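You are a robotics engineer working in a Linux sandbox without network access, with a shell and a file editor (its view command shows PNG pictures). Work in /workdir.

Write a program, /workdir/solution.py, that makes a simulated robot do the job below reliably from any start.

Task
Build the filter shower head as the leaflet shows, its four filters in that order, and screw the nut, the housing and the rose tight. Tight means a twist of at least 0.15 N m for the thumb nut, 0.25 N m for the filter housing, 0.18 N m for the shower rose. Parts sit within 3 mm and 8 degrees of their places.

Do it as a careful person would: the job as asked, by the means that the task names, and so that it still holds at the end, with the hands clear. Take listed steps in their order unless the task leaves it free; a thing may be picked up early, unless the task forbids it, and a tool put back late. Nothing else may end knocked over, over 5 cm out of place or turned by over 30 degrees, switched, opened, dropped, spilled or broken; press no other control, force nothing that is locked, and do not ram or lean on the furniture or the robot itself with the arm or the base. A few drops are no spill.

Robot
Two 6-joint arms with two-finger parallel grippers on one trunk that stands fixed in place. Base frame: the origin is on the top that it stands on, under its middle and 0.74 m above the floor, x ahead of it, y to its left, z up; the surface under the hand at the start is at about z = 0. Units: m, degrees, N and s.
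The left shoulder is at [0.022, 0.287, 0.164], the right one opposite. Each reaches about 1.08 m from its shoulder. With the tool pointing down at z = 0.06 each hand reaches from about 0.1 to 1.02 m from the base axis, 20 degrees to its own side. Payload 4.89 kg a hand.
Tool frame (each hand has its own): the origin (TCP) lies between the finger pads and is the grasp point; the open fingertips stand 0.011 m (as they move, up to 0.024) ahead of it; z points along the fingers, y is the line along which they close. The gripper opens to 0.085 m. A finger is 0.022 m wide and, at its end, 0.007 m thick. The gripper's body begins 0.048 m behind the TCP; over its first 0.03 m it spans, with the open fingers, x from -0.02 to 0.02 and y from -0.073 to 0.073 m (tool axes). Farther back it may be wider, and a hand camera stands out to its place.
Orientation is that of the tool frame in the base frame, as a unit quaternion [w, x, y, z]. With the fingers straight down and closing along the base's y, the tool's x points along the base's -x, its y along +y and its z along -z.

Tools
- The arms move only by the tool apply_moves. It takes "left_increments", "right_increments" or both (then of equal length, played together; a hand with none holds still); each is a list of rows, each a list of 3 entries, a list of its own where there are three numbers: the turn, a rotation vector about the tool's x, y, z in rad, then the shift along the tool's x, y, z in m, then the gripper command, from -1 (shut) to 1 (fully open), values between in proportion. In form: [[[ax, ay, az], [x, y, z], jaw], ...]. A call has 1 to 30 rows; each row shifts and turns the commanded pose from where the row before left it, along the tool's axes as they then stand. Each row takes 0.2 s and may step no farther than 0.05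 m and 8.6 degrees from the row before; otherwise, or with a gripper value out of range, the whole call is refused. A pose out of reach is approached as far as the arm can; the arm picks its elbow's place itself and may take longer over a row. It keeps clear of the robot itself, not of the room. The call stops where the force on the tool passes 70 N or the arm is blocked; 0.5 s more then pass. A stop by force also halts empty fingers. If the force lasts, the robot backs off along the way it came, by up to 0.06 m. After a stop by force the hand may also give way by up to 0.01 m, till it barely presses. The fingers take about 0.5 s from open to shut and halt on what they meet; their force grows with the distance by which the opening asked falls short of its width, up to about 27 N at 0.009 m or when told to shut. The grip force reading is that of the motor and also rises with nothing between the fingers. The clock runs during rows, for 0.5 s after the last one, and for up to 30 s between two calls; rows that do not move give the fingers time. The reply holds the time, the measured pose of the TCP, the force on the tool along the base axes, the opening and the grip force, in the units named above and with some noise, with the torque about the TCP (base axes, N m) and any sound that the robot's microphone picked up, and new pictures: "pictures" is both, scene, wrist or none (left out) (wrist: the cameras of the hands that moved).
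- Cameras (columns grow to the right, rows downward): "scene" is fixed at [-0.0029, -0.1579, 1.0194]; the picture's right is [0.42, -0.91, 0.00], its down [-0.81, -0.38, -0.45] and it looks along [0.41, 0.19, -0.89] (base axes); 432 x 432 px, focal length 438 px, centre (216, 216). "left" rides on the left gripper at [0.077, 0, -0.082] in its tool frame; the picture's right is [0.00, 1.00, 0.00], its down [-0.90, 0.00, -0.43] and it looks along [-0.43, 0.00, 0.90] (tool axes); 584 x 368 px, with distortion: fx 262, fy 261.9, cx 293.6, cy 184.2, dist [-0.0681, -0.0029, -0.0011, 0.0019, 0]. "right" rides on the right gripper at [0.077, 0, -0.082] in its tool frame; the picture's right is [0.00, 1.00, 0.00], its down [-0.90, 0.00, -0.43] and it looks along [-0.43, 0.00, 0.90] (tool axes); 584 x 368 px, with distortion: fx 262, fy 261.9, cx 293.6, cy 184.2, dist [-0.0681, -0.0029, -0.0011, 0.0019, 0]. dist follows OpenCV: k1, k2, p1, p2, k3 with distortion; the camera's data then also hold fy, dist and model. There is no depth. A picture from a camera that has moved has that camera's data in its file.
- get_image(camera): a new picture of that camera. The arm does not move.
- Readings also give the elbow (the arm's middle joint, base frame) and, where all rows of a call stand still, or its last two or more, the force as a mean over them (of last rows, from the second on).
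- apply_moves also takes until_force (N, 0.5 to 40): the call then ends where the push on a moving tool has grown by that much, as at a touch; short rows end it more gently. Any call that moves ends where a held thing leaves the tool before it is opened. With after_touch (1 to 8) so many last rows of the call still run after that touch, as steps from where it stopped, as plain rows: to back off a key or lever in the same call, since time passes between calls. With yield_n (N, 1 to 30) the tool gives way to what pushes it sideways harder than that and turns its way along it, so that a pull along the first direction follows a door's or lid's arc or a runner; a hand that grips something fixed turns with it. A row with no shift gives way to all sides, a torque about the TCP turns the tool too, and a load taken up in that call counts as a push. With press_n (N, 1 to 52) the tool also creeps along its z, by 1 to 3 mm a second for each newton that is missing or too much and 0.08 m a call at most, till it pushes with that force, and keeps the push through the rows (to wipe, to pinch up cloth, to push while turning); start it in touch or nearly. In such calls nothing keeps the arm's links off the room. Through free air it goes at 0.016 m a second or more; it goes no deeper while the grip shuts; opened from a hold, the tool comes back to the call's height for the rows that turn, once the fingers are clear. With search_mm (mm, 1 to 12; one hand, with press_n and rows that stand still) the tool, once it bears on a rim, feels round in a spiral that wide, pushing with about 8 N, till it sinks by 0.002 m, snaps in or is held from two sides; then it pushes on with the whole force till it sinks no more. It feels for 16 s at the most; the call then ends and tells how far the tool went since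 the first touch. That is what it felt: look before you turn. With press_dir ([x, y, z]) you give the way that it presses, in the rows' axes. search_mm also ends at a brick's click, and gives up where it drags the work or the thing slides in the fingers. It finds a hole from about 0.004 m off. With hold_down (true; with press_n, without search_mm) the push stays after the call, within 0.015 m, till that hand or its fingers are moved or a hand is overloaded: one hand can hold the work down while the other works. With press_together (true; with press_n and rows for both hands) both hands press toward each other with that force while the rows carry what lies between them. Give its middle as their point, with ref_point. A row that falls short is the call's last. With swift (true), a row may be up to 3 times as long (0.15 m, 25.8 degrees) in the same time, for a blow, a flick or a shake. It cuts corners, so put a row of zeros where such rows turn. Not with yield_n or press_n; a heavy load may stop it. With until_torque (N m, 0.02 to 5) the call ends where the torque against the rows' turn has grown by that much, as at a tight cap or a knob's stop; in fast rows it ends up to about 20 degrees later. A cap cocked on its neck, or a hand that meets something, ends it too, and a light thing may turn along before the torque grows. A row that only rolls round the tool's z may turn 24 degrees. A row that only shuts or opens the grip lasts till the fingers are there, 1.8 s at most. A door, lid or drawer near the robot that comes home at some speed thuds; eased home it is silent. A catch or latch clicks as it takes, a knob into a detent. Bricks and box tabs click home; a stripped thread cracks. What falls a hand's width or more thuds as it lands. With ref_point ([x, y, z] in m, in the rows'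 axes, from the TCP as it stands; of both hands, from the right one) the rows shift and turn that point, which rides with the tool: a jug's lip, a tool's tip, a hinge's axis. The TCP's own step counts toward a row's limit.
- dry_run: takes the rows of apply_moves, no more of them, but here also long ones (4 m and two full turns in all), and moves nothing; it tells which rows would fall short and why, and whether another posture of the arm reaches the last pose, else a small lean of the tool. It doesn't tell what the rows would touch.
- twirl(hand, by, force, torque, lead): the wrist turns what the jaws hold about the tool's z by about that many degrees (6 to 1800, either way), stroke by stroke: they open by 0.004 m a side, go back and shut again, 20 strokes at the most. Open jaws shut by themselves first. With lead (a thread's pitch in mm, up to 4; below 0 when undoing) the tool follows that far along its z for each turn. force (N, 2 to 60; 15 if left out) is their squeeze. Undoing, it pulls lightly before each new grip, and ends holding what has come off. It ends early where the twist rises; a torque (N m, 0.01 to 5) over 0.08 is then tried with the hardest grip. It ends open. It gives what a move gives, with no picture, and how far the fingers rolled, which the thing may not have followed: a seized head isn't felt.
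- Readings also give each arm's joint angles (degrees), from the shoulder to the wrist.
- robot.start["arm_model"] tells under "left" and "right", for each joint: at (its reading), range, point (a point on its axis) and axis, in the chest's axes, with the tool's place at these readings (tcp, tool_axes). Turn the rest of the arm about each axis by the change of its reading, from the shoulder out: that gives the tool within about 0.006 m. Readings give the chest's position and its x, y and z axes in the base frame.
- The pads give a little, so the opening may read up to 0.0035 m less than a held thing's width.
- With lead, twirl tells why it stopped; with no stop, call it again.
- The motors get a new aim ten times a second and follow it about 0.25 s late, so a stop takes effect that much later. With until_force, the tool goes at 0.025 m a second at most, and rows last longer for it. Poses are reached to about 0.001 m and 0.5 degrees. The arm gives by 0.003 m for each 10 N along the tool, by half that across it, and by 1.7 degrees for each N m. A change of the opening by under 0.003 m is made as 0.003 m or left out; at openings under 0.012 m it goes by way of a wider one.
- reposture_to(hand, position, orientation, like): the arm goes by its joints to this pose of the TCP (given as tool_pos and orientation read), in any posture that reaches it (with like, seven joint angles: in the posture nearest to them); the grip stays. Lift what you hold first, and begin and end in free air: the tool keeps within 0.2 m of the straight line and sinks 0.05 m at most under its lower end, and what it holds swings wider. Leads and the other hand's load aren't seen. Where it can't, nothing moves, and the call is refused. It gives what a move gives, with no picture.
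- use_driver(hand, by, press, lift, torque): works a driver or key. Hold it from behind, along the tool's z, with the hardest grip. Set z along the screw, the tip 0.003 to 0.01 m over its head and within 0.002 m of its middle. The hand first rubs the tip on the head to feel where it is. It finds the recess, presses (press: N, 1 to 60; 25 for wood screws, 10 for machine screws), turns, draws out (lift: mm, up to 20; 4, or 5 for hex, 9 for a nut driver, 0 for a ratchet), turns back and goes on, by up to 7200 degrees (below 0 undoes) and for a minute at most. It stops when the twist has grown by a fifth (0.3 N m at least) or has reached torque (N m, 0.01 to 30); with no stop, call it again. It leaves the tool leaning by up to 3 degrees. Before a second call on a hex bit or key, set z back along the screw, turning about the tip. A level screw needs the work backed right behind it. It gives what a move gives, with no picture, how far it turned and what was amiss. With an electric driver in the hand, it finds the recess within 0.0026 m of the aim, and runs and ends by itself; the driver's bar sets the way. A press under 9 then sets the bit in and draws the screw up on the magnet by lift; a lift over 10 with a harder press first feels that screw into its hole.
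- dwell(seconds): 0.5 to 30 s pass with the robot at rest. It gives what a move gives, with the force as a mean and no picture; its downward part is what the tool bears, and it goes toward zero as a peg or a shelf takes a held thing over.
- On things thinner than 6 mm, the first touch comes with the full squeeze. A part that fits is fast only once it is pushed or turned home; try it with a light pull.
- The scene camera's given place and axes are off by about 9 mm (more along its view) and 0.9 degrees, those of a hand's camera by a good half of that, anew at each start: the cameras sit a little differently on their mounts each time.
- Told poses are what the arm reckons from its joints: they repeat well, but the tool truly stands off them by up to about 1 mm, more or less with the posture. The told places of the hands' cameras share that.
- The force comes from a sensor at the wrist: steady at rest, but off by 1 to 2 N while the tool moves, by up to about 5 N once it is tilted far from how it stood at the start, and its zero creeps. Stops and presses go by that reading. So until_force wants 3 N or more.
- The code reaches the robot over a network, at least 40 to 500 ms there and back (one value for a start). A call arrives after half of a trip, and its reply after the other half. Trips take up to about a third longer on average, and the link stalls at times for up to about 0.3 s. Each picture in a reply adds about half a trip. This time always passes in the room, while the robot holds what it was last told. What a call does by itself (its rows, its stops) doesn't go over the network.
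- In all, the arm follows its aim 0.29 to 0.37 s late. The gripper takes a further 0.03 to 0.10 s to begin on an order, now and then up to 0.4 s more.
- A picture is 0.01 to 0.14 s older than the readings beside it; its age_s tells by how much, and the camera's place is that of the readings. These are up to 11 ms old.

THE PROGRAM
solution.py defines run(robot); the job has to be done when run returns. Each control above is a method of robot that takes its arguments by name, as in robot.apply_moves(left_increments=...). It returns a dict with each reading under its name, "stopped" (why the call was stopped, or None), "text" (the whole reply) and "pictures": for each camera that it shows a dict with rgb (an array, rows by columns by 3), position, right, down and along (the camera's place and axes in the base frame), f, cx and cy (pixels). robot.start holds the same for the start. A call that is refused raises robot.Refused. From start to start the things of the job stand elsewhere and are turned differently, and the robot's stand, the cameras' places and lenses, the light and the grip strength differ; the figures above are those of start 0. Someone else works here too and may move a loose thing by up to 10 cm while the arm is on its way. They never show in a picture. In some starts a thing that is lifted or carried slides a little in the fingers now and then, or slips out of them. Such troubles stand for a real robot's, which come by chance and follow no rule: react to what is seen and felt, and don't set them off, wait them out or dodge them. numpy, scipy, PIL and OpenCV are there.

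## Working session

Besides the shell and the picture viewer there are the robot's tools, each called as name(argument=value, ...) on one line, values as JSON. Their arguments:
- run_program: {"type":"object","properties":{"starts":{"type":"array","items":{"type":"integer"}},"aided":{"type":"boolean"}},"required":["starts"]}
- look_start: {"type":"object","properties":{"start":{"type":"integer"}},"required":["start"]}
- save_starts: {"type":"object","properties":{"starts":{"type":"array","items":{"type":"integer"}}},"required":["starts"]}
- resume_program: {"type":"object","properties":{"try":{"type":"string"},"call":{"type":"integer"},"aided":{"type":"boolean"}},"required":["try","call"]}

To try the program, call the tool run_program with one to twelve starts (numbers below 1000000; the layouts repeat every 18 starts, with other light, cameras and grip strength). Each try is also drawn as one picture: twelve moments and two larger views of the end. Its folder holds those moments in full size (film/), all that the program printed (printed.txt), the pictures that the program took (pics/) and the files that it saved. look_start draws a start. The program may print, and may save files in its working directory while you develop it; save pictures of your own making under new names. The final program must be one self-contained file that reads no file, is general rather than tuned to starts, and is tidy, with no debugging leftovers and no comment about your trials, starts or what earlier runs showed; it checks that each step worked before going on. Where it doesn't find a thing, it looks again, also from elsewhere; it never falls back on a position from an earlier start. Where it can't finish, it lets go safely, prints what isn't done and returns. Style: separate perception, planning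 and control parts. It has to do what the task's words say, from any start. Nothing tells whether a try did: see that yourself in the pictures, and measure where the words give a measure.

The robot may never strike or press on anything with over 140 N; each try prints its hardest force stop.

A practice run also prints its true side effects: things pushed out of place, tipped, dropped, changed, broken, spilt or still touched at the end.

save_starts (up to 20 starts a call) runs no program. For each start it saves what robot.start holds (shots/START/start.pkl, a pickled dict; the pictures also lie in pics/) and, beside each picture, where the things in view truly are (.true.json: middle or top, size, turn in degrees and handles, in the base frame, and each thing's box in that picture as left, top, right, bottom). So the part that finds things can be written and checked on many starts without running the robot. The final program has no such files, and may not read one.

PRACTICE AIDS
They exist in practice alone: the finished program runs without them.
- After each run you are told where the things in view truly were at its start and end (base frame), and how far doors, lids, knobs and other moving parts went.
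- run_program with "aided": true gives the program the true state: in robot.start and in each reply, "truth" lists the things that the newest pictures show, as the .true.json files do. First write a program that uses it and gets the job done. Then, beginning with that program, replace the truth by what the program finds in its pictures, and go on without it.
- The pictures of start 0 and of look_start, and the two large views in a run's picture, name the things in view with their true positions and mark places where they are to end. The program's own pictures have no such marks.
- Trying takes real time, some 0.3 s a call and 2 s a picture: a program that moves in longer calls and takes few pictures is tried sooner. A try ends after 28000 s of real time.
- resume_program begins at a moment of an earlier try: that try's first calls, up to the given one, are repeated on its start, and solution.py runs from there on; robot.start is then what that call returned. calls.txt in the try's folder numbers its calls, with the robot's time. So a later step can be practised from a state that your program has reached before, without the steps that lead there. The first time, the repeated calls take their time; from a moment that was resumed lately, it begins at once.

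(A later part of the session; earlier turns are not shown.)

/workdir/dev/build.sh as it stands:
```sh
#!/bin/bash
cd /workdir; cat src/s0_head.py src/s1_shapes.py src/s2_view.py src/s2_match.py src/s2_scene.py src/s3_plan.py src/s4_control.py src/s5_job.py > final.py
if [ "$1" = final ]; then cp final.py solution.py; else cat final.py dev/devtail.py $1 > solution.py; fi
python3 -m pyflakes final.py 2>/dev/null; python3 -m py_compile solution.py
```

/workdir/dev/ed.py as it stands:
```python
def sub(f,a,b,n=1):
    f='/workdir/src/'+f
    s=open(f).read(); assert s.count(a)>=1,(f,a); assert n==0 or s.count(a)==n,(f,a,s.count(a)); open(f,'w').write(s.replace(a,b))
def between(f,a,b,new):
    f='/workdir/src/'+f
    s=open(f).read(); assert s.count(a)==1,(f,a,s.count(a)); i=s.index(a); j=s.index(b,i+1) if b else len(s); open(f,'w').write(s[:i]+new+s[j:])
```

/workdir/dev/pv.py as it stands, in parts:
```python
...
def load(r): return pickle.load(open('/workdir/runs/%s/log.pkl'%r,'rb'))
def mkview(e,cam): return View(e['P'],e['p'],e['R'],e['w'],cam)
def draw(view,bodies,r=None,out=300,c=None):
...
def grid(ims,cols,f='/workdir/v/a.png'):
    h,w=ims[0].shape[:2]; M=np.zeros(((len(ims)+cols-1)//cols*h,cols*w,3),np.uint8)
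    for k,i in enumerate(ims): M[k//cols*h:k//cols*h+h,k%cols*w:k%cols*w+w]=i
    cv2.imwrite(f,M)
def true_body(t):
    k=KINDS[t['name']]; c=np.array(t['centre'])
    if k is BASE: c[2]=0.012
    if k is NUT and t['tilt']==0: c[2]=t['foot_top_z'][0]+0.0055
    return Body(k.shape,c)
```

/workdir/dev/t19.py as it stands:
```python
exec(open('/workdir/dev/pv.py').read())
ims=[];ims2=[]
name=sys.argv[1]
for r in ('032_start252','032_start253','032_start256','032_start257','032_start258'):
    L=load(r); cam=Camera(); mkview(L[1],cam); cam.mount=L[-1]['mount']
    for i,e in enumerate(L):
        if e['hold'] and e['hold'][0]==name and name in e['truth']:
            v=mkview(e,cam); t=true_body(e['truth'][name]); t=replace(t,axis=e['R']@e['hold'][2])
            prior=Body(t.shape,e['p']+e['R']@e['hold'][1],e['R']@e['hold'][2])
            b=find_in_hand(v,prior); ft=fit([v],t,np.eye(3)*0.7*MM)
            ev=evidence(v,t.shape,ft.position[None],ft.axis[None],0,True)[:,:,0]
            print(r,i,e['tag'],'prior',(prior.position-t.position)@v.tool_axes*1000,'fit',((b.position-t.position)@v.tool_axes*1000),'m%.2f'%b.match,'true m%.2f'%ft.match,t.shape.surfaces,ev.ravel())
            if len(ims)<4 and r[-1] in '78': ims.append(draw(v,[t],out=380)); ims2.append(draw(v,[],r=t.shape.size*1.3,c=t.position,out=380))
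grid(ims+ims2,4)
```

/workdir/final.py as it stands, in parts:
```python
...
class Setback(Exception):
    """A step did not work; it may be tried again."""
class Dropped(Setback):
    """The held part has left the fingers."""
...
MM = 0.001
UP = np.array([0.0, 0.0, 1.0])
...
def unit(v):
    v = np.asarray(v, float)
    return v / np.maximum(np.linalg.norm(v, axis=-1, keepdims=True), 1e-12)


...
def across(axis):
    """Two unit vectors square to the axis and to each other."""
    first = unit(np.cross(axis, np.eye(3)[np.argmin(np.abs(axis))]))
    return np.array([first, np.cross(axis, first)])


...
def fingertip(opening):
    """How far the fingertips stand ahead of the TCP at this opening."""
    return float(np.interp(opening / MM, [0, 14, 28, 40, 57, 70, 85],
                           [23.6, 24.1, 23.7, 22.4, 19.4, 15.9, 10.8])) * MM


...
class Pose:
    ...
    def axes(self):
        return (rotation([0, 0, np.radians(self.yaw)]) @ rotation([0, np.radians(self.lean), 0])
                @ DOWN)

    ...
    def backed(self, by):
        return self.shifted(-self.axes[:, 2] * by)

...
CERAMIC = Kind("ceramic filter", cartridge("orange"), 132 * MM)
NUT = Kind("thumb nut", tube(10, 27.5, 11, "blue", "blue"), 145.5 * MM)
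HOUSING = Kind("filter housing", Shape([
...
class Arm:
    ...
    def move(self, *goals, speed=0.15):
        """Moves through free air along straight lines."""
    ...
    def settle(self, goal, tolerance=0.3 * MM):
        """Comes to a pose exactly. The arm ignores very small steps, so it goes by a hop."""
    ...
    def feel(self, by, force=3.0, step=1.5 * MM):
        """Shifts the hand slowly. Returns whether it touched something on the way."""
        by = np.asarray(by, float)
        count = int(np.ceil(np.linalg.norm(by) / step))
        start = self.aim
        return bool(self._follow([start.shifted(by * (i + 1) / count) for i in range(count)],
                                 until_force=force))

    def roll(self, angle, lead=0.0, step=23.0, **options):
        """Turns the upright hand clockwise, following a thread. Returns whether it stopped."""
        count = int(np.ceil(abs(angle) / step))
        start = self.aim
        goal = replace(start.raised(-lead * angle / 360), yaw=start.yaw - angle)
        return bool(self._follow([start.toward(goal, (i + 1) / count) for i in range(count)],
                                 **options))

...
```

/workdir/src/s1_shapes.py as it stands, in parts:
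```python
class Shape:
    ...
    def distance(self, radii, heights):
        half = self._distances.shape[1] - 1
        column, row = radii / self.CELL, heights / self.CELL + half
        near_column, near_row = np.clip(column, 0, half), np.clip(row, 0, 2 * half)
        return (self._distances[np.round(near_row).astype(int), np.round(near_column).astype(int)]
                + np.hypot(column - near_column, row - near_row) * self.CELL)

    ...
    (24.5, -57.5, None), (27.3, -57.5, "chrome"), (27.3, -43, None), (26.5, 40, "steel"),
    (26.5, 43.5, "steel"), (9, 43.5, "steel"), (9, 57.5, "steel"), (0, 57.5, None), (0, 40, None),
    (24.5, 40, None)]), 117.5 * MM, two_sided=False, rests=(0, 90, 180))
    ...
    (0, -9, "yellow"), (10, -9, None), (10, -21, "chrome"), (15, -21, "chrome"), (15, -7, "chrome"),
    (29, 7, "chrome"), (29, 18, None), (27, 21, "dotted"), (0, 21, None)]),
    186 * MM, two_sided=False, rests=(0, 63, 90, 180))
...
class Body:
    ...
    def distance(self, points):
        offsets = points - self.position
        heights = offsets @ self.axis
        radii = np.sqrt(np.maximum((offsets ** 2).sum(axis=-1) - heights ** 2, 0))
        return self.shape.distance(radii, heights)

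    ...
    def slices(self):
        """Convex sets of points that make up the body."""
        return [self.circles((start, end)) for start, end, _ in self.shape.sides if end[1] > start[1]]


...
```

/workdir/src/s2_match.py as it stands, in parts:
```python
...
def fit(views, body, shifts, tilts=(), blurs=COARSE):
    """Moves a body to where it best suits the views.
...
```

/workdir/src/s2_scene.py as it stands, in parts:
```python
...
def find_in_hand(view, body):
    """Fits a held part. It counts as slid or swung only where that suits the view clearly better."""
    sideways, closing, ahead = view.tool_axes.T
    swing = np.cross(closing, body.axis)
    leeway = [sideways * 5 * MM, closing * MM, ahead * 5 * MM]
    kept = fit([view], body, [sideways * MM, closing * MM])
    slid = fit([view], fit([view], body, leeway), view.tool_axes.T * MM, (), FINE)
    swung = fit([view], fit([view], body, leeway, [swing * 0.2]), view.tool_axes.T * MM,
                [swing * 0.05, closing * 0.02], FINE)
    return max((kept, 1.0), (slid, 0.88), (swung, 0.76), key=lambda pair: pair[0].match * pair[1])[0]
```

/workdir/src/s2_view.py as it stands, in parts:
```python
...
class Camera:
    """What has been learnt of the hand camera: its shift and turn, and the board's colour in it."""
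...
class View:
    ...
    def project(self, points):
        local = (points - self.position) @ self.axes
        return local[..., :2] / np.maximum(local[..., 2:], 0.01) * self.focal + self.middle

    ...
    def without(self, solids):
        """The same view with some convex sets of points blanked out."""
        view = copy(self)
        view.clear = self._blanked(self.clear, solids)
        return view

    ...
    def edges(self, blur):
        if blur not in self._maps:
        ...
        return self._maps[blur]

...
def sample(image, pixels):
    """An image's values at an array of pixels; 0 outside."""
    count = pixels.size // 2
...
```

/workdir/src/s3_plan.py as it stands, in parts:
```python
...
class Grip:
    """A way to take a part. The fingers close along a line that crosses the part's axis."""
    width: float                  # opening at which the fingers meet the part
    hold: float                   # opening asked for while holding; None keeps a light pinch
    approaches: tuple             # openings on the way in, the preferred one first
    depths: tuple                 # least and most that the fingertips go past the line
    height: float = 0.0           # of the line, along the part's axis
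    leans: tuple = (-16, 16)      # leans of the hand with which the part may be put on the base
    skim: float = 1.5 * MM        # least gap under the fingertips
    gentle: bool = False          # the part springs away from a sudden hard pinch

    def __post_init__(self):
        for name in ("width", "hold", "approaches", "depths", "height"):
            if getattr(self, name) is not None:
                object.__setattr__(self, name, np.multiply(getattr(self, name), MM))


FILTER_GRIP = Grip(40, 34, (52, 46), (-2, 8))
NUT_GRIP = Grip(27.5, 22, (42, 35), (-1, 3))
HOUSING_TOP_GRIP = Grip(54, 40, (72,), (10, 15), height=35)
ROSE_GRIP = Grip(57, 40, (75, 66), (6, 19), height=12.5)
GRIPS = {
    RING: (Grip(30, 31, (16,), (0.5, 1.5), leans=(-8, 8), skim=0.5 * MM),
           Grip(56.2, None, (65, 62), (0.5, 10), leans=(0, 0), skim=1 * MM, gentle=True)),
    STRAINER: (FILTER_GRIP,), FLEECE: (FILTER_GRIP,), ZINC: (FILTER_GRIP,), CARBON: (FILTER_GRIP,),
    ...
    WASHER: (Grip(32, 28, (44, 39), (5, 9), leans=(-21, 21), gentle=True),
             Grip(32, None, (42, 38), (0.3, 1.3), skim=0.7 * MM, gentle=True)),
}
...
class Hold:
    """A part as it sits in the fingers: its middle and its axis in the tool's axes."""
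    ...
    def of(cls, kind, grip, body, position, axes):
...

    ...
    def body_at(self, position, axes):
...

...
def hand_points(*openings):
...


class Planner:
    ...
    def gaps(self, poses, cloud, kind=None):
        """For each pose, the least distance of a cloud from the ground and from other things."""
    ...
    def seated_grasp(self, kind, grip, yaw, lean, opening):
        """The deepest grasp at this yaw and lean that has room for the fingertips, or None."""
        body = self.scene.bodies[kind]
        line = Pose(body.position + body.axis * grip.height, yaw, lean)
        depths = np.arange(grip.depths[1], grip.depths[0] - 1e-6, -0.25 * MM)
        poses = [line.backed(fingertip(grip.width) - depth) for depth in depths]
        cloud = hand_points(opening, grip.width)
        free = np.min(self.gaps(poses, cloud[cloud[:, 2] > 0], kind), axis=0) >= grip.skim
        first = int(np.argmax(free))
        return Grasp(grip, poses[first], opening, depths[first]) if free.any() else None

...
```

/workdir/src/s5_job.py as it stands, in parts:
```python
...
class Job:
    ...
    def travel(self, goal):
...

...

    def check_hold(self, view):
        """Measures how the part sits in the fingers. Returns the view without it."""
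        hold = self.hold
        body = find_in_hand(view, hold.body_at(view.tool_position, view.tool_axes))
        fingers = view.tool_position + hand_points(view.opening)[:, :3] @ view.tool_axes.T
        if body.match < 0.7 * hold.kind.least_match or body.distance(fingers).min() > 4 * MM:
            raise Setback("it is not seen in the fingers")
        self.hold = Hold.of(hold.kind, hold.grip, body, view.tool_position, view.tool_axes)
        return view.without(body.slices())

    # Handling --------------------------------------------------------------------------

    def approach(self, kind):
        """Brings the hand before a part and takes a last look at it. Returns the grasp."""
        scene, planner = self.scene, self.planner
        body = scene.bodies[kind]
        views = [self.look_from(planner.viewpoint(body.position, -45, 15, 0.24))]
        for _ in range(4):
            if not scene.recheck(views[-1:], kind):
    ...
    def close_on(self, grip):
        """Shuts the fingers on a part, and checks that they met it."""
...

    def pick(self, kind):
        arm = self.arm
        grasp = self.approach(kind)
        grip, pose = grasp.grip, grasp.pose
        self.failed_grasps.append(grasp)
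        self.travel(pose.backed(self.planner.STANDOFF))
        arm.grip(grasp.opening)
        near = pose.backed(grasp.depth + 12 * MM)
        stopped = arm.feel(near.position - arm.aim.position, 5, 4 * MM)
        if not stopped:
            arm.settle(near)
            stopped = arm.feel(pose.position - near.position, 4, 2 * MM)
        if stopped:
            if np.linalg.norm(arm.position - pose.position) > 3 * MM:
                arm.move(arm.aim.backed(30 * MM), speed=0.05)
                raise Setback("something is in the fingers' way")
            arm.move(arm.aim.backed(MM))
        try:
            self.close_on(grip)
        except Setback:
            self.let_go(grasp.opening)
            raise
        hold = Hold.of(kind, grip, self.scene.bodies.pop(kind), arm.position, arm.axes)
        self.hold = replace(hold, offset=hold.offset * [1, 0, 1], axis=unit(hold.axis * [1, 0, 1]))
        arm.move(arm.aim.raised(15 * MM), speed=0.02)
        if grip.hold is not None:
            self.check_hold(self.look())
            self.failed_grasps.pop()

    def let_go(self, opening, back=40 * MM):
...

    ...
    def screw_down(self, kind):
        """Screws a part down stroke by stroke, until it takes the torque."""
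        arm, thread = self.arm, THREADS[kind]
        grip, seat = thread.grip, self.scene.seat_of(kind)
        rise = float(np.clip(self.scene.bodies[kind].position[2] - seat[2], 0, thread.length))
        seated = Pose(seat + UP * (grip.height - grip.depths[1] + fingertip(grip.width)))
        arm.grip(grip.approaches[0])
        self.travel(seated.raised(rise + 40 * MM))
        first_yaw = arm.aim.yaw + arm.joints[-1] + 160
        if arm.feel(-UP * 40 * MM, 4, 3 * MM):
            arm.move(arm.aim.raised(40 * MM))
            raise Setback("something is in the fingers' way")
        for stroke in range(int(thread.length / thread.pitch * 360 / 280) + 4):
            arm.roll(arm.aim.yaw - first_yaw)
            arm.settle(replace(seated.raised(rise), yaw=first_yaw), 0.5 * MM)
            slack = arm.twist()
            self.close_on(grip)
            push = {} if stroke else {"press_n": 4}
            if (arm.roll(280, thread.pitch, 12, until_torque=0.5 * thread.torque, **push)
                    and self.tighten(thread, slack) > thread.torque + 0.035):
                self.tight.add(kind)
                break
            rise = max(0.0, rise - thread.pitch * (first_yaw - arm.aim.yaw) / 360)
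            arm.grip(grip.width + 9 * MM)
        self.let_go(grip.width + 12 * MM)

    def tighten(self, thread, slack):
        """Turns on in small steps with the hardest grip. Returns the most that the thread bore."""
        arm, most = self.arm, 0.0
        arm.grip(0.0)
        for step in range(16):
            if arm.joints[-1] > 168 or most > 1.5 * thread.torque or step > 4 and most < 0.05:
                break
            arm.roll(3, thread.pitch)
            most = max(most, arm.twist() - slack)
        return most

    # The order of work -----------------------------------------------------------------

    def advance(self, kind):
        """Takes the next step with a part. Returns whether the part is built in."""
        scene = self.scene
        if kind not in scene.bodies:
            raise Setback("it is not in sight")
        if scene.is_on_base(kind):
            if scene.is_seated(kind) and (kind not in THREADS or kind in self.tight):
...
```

View /workdir/v/a.png

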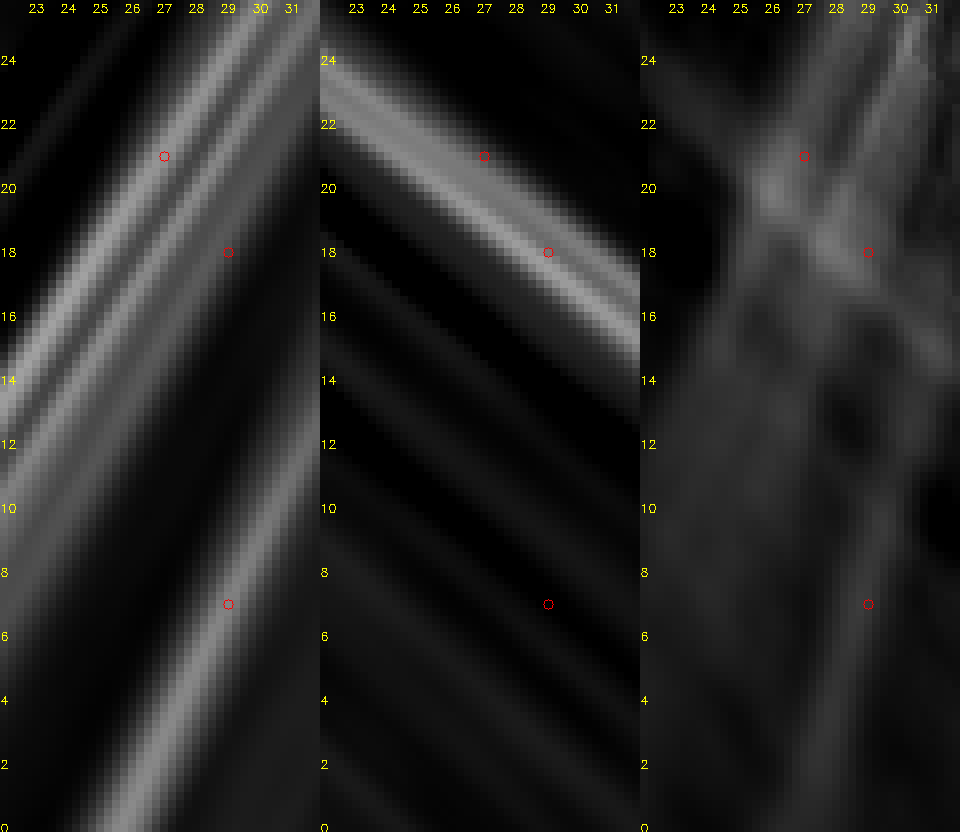

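```bash
cd /workdir && cat > /tmp/p1.py <<'E'
exec(open('/workdir/dev/ed.py').read())
sub('s1_shapes.py','(29, 7, "chrome"), (29, 18, None), (27, 21, "dotted"), (0, 21, None)]),','(29, 7, "chrome"), (28.6, 18.3, None), (26, 20, "dotted"), (0, 21, None)]),')

sub('s3_plan.py','''    skim: float = 1.5 * MM        # least gap under the fingertips
''','''    flat: bool = False            # the part is so thin that the fingertips feel for the ground
''')
sub('s3_plan.py','''                object.__setattr__(self, name, np.multiply(getattr(self, name), MM))
''','''                object.__setattr__(self, name, np.multiply(getattr(self, name), MM))

    @property
    def firm(self):
        """Whether the fingers press on the part, so that their opening tells that it is there."""
        return self.hold is not None and self.hold < self.width
''')
sub('s3_plan.py','leans=(-8, 8), skim=0.5 * MM)','leans=(-8, 8), flat=True)')
sub('s3_plan.py','leans=(0, 0), skim=1 * MM, gentle=True)','leans=(0, 0), gentle=True)')
sub('s3_plan.py','Grip(56.2, None, (65, 62), (0.5, 10)','Grip(56.2, None, (65, 62), (0.25, 10)')
sub('s3_plan.py','(0.3, 1.3), skim=0.7 * MM, gentle=True)','(0.3, 1.3), flat=True, gentle=True)')
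sub('s3_plan.py','''        free = np.min(self.gaps(poses, cloud[cloud[:, 2] > 0], kind), axis=0) >= grip.skim
''','''        gaps = np.min(self.gaps(poses, cloud[cloud[:, 2] > 0], kind), axis=0)
        free = gaps >= (0.5 if grip.flat else 1.4) * MM
''')

between('s5_job.py','    def check_hold(self, view):','    # Handling ---','''    def check_hold(self, view):
        """Measures how the part sits in the fingers. Returns the view without it."""
        hold, grip = self.hold, self.hold.grip
        if grip.firm and view.opening < (grip.width + grip.hold) / 2:
            raise Dropped("the fingers are empty")
        expected = hold.body_at(view.tool_position, view.tool_axes)
        body = find_in_hand(view, expected)
        fingers = view.tool_position + hand_points(view.opening)[:, :3] @ view.tool_axes.T
        if body.match < 0.7 * hold.kind.least_match or body.distance(fingers).min() > 4 * MM:
            if not grip.firm:
                raise Setback("it is not seen in the fingers")
            body = expected
        self.hold = Hold.of(hold.kind, grip, body, view.tool_position, view.tool_axes)
        return view.without(body.slices())

''')
between('s5_job.py','    def pick(self, kind):','        try:\n            self.close_on(grip)','''    def reach_in(self, grasp):
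        """Brings the open fingers round a part, feeling for what may be in their way."""
        arm, grip, pose = self.arm, grasp.grip, grasp.pose
        near = pose.backed(grasp.depth + 12 * MM)
        deepest = pose.backed(-2.5 * MM) if grip.flat else pose
        touched = arm.feel(near.position - arm.aim.position, 5, 4 * MM)
        if not touched:
            arm.settle(near)
            touched = arm.feel(deepest.position - near.position, 4, 1.5 * MM)
        if touched and (pose.position - arm.position) @ pose.axes[:, 2] > 2.5 * MM:
            arm.move(arm.aim.backed(30 * MM), speed=0.05)
            raise Setback("something is in the fingers' way")
        growth = fingertip(grip.width) - fingertip(grasp.opening)
        if touched and growth > 0:
            arm.move(arm.aim.backed(growth + (0.0 if grip.flat else 0.5 * MM)))

    def pick(self, kind):
        arm = self.arm
        grasp = self.approach(kind)
        grip = grasp.grip
        self.failed_grasps.append(grasp)
        self.travel(grasp.pose.backed(self.planner.STANDOFF))
        arm.grip(grasp.opening)
        self.reach_in(grasp)
''')
between('s5_job.py','''            push = {} if stroke else''','    # The order of work','''            push = {} if stroke else {"press_n": 4}
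            step = 12 if rise > 1.5 * thread.pitch else 6
            if (arm.roll(280, thread.pitch, step, until_torque=0.5 * thread.torque, **push)
                    and self.tighten(thread, slack)):
                self.tight.add(kind)
                break
            rise = max(0.0, rise - thread.pitch * (first_yaw - arm.aim.yaw) / 360)
            arm.grip(grip.width + 9 * MM)
        self.let_go(grip.width + 12 * MM)

    def tighten(self, thread, slack):
        """Turns on in small steps with the hardest grip. Returns whether the thread is tight.

        The sensor wavers, so the twist has to pass the mark well, and more than once.
        """
        arm, shares = self.arm, [0.0]
        arm.grip(0.0)
        while arm.joints[-1] < 168 and len(shares) < 24:
            arm.roll(2.5, thread.pitch)
            shares = sorted([*shares, (arm.moment[2] - slack) / thread.torque], reverse=True)
            if shares[0] > 2.4 or shares[1] > 1.8 or len(shares) > 7 and shares[1] < 0.5:
                break
        return sum(shares[:2]) > 2.8 or shares[0] > 2.4

''')
E
python3 /tmp/p1.py; python3 dev/t19.py "shower rose" | cut -c1-120; python3 dev/t19.py "filter housing" | cut -c1-150
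```

```text
032_start252 93 pick prior [-1.73 -0.3  -0.1 ] fit [-0.38 -0.79 -0.1 ] m0.17 true m0.19 ['chrome', 'dotted', 'yellow'] [
032_start252 94 line_up prior [-1.18 -0.46  0.2 ] fit [-0.81 -0.31  0.2 ] m0.19 true m0.21 ['chrome', 'dotted', 'yellow'
032_start253 65 pick prior [-0.11 -0.26  0.1 ] fit [ 0.52 -0.76  0.1 ] m0.19 true m0.21 ['chrome', 'dotted', 'yellow'] [
032_start253 66 line_up prior [ 1.11 -0.12 -0.81] fit [ 1.06 -0.55 -0.81] m0.23 true m0.23 ['chrome', 'dotted', 'yellow'
032_start256 69 pick prior [-0.63 -0.15  0.  ] fit [ 0.94 -0.06 -1.63] m0.21 true m0.20 ['chrome', 'dotted', 'yellow'] [
032_start256 70 line_up prior [-1.11 -0.35  1.94] fit [-0.17  0.39  0.83] m0.22 true m0.22 ['chrome', 'dotted', 'yellow'
032_start257 69 pick prior [-0.77  0.37  0.1 ] fit [-0.32  0.2   0.95] m0.24 true m0.24 ['chrome', 'dotted', 'yellow'] [
032_start257 70 line_up prior [-1.39  0.26  3.15] fit [-0.1  -0.33  0.26] m0.27 true m0.27 ['chrome', 'dotted', 'yellow'
032_start258 76 pick prior [-0.42  0.2   0.2 ] fit [0.44 0.93 0.2 ] m0.16 true m0.18 ['chrome', 'dotted', 'yellow'] [0.3
032_start258 83 pick prior [-0.29  0.21 -0.  ] fit [ 0.34  1.27 -0.  ] m0.16 true m0.17 ['chrome', 'dotted', 'yellow'] [
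032_start258 90 pick prior [-0.68  1.01 -0.1 ] fit [ 0.06  0.43 -0.1 ] m0.16 true m0.17 ['chrome', 'dotted', 'yellow'] [
032_start258 91 line_up prior [-0.4   0.22  0.82] fit [ 0.76  0.91 -0.41] m0.25 true m0.25 ['chrome', 'dotted', 'yellow'
032_start252 79 pick prior [-0.33  0.91 -0.88] fit [ 0.15 -0.11  1.33] m0.39 true m0.39 ['chrome', 'steel'] [0.36 0.76 0.44 0.44 0.2  0.26]
032_start252 82 pick prior [-0.39 -0.26 -0.1 ] fit [-0.61 -1.55  1.59] m0.25 true m0.25 ['chrome', 'steel'] [0.23 0.58 0.   0.   0.2  0.22]
032_start252 83 line_up prior [ 0.31 -1.9   1.03] fit [-1.16 -0.55  1.03] m0.23 true m0.23 ['chrome', 'steel'] [0.22 0.58 0.   0.   0.18 0.22]
032_start253 53 pick prior [ 0.25  0.66 -0.8 ] fit [-0.59 -0.67  3.52] m0.21 true m0.19 ['chrome', 'steel'] [0.18 0.59 0.   0.   0.2  0.22]
032_start253 54 line_up prior [-0.95 -1.81  3.93] fit [-0.35 -1.3   3.93] m0.30 true m0.27 ['chrome', 'steel'] [0.25 0.58 0.   0.   0.2  0.22]
032_start253 55 line_up prior [-0.64 -0.43  4.33] fit [-0.84 -0.26  4.33] m0.29 true m0.27 ['chrome', 'steel'] [0.24 0.58 0.   0.   0.2  0.22]
032_start256 58 pick prior [-0.43 -0.34  0.2 ] fit [-0.43  0.73  0.2 ] m0.20 true m0.22 ['chrome', 'steel'] [0.2  0.59 0.   0.   0.15 0.15]
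032_start256 59 line_up prior [1.18 1.35 0.7 ] fit [-1.86  0.66  3.61] m0.28 true m0.26 ['chrome', 'steel'] [0.24 0.59 0.   0.   0.13 0.15]
032_start257 58 pick prior [-0.32  0.66 -0.5 ] fit [-0.86  1.41  1.04] m0.25 true m0.25 ['chrome', 'steel'] [0.23 0.58 0.   0.   0.22 0.24]
032_start257 59 line_up prior [-0.5   1.03  0.63] fit [ 0.3  -0.39  0.63] m0.22 true m0.21 ['chrome', 'steel'] [0.19 0.59 0.   0.   0.23 0.24]
032_start258 65 pick prior [ 1.45  0.08 -0.9 ] fit [-0.62  0.19  2.03] m0.24 true m0.23 ['chrome', 'steel'] [0.21 0.58 0.   0.   0.22 0.24]
032_start258 66 line_up prior [-1.76  0.93  2.5 ] fit [-0.23  0.14  2.5 ] m0.22 true m0.25 ['chrome', 'steel'] [0.24 0.58 0.   0.   0.18 0.22]
```

```bash
cd /workdir && python3 dev/t19.py "filter housing" >/dev/null; cat > dev/t21.py <<'E'
exec(open('/workdir/dev/pv.py').read())
name='filter housing'; ims=[]
for r,i in (('032_start253',53),('032_start253',54),('032_start256',59),('032_start258',66)):
    L=load(r); cam=Camera(); mkview(L[1],cam); cam.mount=L[-1]['mount']; e=L[i]; v=mkview(e,cam)
    t=true_body(e['truth'][name]); t=replace(t,axis=e['R']@e['hold'][2])
    ims.append(draw(v,[t],out=600,r=0.06))
grid(ims,2)
E
python3 dev/t21.py
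```

```text
(no output)
```

View /workdir/v/a.png

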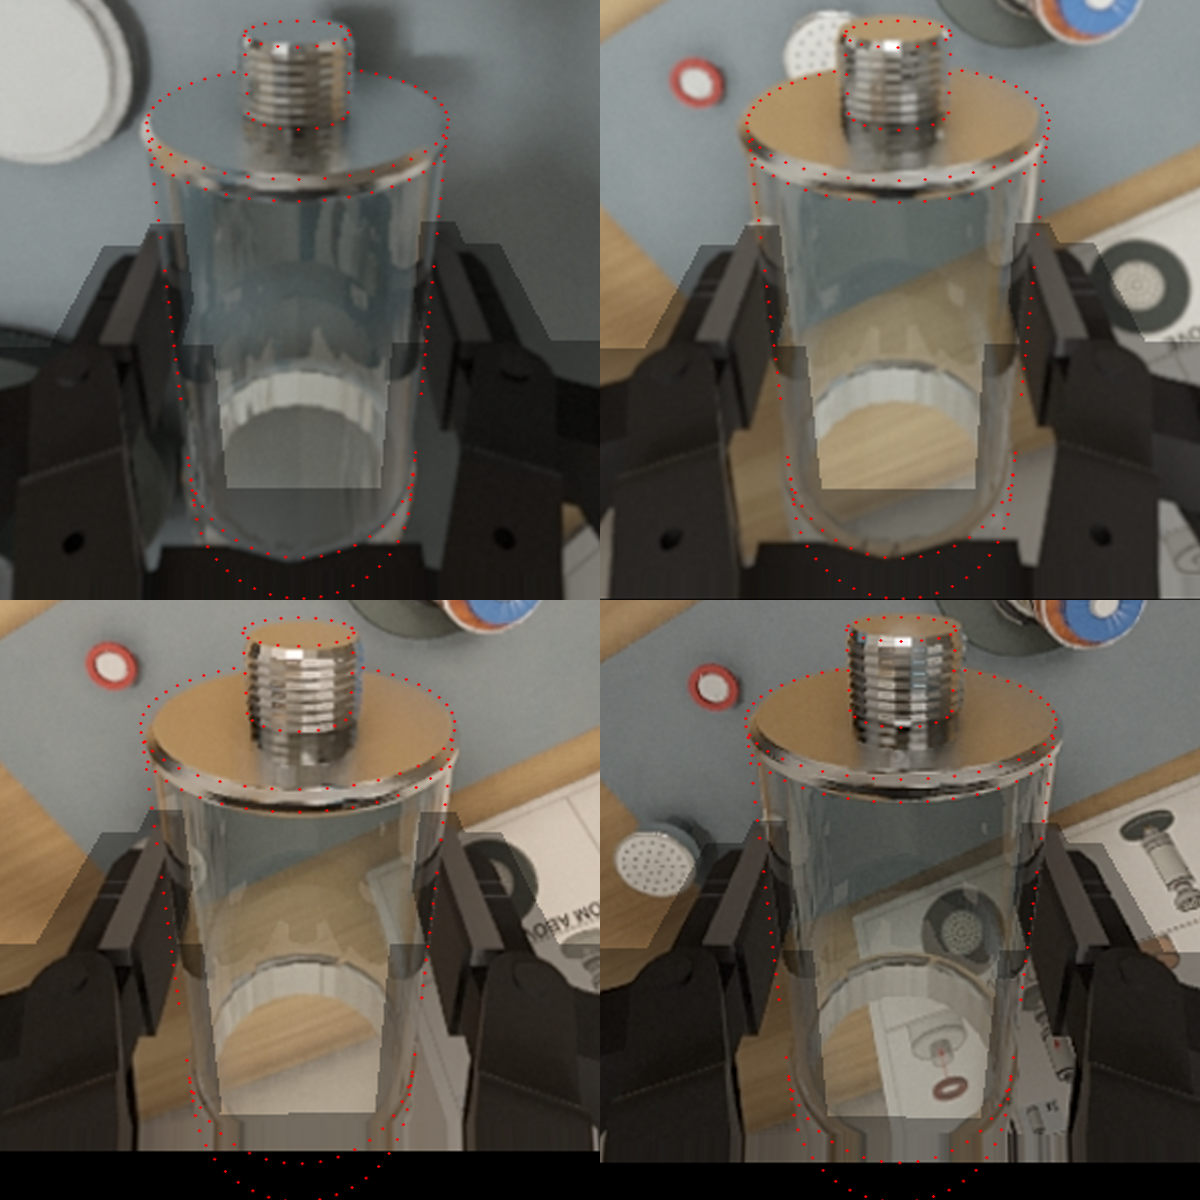

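```bash
cd /workdir && cat > dev/t20.py <<'E'
exec(open('/workdir/dev/pv.py').read())
name='filter housing'; D=[]; D2=[]
for r in ('032_start252','032_start253','032_start256','032_start257','032_start258'):
    L=load(r); cam=Camera(); mkview(L[1],cam); cam.mount=L[-1]['mount']
    for i,e in enumerate(L):
        if name not in e['truth']: continue
        t=e['truth'][name]
        if e['hold'] and e['hold'][0]==name:
            D.append((mkview(e,cam),np.array(t['centre']),e['R']@e['hold'][2]))
        elif e['tag']=='inspect' and t['centre'][2]>0.1 and 'thumb nut' in e['built'] and 'washer' not in e['built']: D2.append((mkview(e,cam),np.array(t['centre']),UP))
print(len(D),len(D2))
ang=np.radians(np.arange(0,360,4))
out=[]
for DD in (D,D2):
 for r0,z0,marks in ((21,35,((26.5,40),(26.5,43.5))),(4,47,((9,57.5),))):
  R=np.arange(r0,r0+9,0.25); Z=np.arange(z0,z0+14,0.25)
  for part in ('near','far','side'):
   M=np.zeros((len(Z),len(R)))
   for v,c,ax in DD:
    A=across(ax); S=np.c_[np.cos(ang),np.sin(ang)]@A; T=np.c_[-np.sin(ang),np.cos(ang)]@A
    f=v.position-c; f=unit(f-ax*(f@ax)); d=S@f
    sel=d>0.8 if part=='near' else abs(d+0.6)<0.2 if part=='far' else abs(d-0.1)<0.3
    P=c+(R[None,:,None,None]*S[sel]+Z[:,None,None,None]*ax)*MM
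    px=v.project(P); w=v.project(P+T[sel]*MM)-px; x,y=w[...,0],w[...,1]; e=sample(v.edges(0),px); s=sample(v.clear,px)
    M+=((e[...,0]*(y*y-x*x)-e[...,1]*2*x*y)/(x*x+y*y)*s).sum(-1)/np.maximum(s.sum(-1),1)
   im=cv2.resize((np.clip(M/len(DD)*1.4,0,1)*255).astype(np.uint8)[::-1],None,fx=7,fy=7,interpolation=cv2.INTER_NEAREST); im=cv2.cvtColor(im,cv2.COLOR_GRAY2BGR)
   for r_,z_ in marks: cv2.circle(im,(int((r_-r0)*28+3),int((z0+13.75-z_)*28+3)),5,(0,0,255))
   for z in range(z0,z0+14): cv2.putText(im,str(z),(0,int((z0+13.75-z)*28+8)),0,0.4,(0,255,255))
   for r_ in range(r0+1,r0+9): cv2.putText(im,str(r_),(int((r_-r0)*28-4),12),0,0.4,(0,255,255))
   out.append(im)
grid(out,6)
E
python3 dev/t20.py
```

```text
12 15
```

View /workdir/v/a.png

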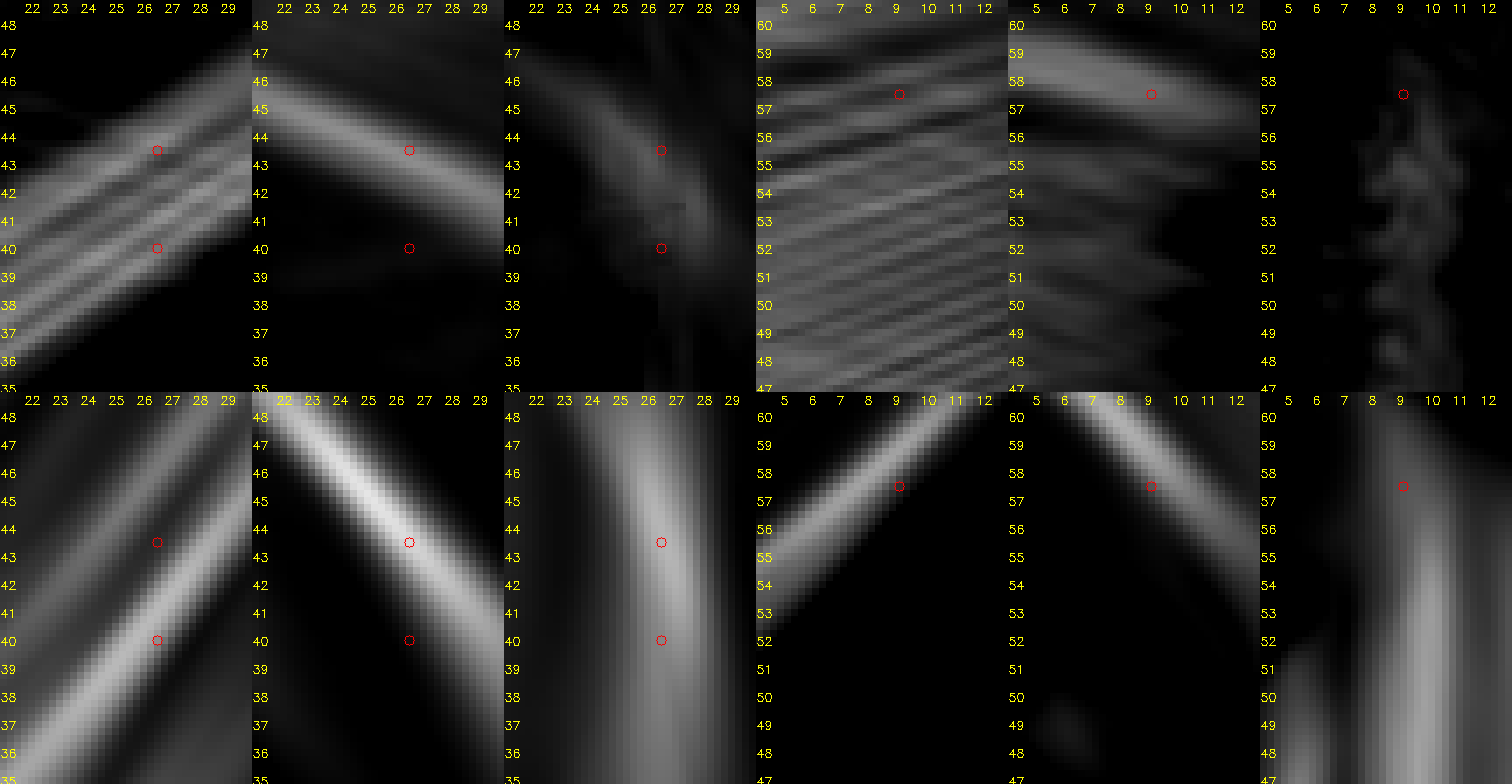

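```bash
cd /workdir && cat > /tmp/p1.py <<'E'
exec(open('/workdir/dev/ed.py').read())
sub('s2_scene.py','''    kept = fit([view], body, [sideways * MM, closing * MM])
''','''    kept = fit([view], body, [sideways * MM, closing * MM])
    kept = replace(kept, match=max(kept.match, fit([view], body, view.tool_axes.T * MM).match))
''')
sub('s2_scene.py','(slid, 0.88), (swung, 0.76)','(slid, 0.84), (swung, 0.74)')
sub('s1_shapes.py','(9, 43.5, "steel"), (9, 57.5, "steel"), (0, 57.5, None)','(9.6, 43.5, "steel"), (9.4, 57.5, "steel"), (0, 57.5, None)')
E
python3 /tmp/p1.py; python3 dev/t19.py "shower rose" | cut -c1-100; python3 dev/t19.py "filter housing" | cut -c1-100; dev/build.sh
```

```text
032_start252 93 pick prior [-1.73 -0.3  -0.1 ] fit [-0.38 -0.79 -0.1 ] m0.18 true m0.19 ['chrome', '
032_start252 94 line_up prior [-1.18 -0.46  0.2 ] fit [-0.81 -0.31  0.2 ] m0.21 true m0.21 ['chrome'
032_start253 65 pick prior [-0.11 -0.26  0.1 ] fit [ 0.52 -0.76  0.1 ] m0.21 true m0.21 ['chrome', '
032_start253 66 line_up prior [ 1.11 -0.12 -0.81] fit [ 1.06 -0.55 -0.81] m0.23 true m0.23 ['chrome'
032_start256 69 pick prior [-0.63 -0.15  0.  ] fit [ 0.07 -0.18  0.  ] m0.21 true m0.20 ['chrome', '
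032_start256 70 line_up prior [-1.11 -0.35  1.94] fit [-0.95  0.4   1.94] m0.22 true m0.22 ['chrome'
032_start257 69 pick prior [-0.77  0.37  0.1 ] fit [0.37 0.22 0.1 ] m0.24 true m0.24 ['chrome', 'dot
032_start257 70 line_up prior [-1.39  0.26  3.15] fit [-1.63 -0.34  3.15] m0.27 true m0.27 ['chrome'
032_start258 76 pick prior [-0.42  0.2   0.2 ] fit [0.44 0.93 0.2 ] m0.18 true m0.18 ['chrome', 'dot
032_start258 83 pick prior [-0.29  0.21 -0.  ] fit [ 0.34  1.27 -0.  ] m0.17 true m0.17 ['chrome', '
032_start258 90 pick prior [-0.68  1.01 -0.1 ] fit [ 0.06  0.43 -0.1 ] m0.17 true m0.17 ['chrome', '
032_start258 91 line_up prior [-0.4   0.22  0.82] fit [-0.04  0.98  0.82] m0.25 true m0.25 ['chrome'
032_start252 79 pick prior [-0.33  0.91 -0.88] fit [-0.1   0.16 -0.88] m0.39 true m0.39 ['chrome', '
032_start252 82 pick prior [-0.39 -0.26 -0.1 ] fit [ 0.07 -1.11 -0.1 ] m0.24 true m0.24 ['chrome', '
032_start252 83 line_up prior [ 0.31 -1.9   1.03] fit [-1.14 -0.8   1.03] m0.25 true m0.22 ['chrome'
032_start253 53 pick prior [ 0.25  0.66 -0.8 ] fit [ 0.99  0.02 -0.8 ] m0.19 true m0.19 ['chrome', '
032_start253 54 line_up prior [-0.95 -1.81  3.93] fit [-0.33 -1.35  3.93] m0.29 true m0.27 ['chrome'
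032_start253 55 line_up prior [-0.64 -0.43  4.33] fit [-0.73 -0.34  4.33] m0.28 true m0.27 ['chrome'
032_start256 58 pick prior [-0.43 -0.34  0.2 ] fit [-0.38  1.08  0.2 ] m0.23 true m0.22 ['chrome', '
032_start256 59 line_up prior [1.18 1.35 0.7 ] fit [-0.66  0.59  0.7 ] m0.29 true m0.29 ['chrome', '
032_start257 58 pick prior [-0.32  0.66 -0.5 ] fit [-0.27  0.63 -0.5 ] m0.24 true m0.24 ['chrome', '
032_start257 59 line_up prior [-0.5   1.03  0.63] fit [ 0.26 -0.5   0.63] m0.24 true m0.23 ['chrome'
032_start258 65 pick prior [ 1.45  0.08 -0.9 ] fit [ 0.56  0.03 -0.9 ] m0.22 true m0.22 ['chrome', '
032_start258 66 line_up prior [-1.76  0.93  2.5 ] fit [-0.05  0.66  2.5 ] m0.24 true m0.25 ['chrome'
```

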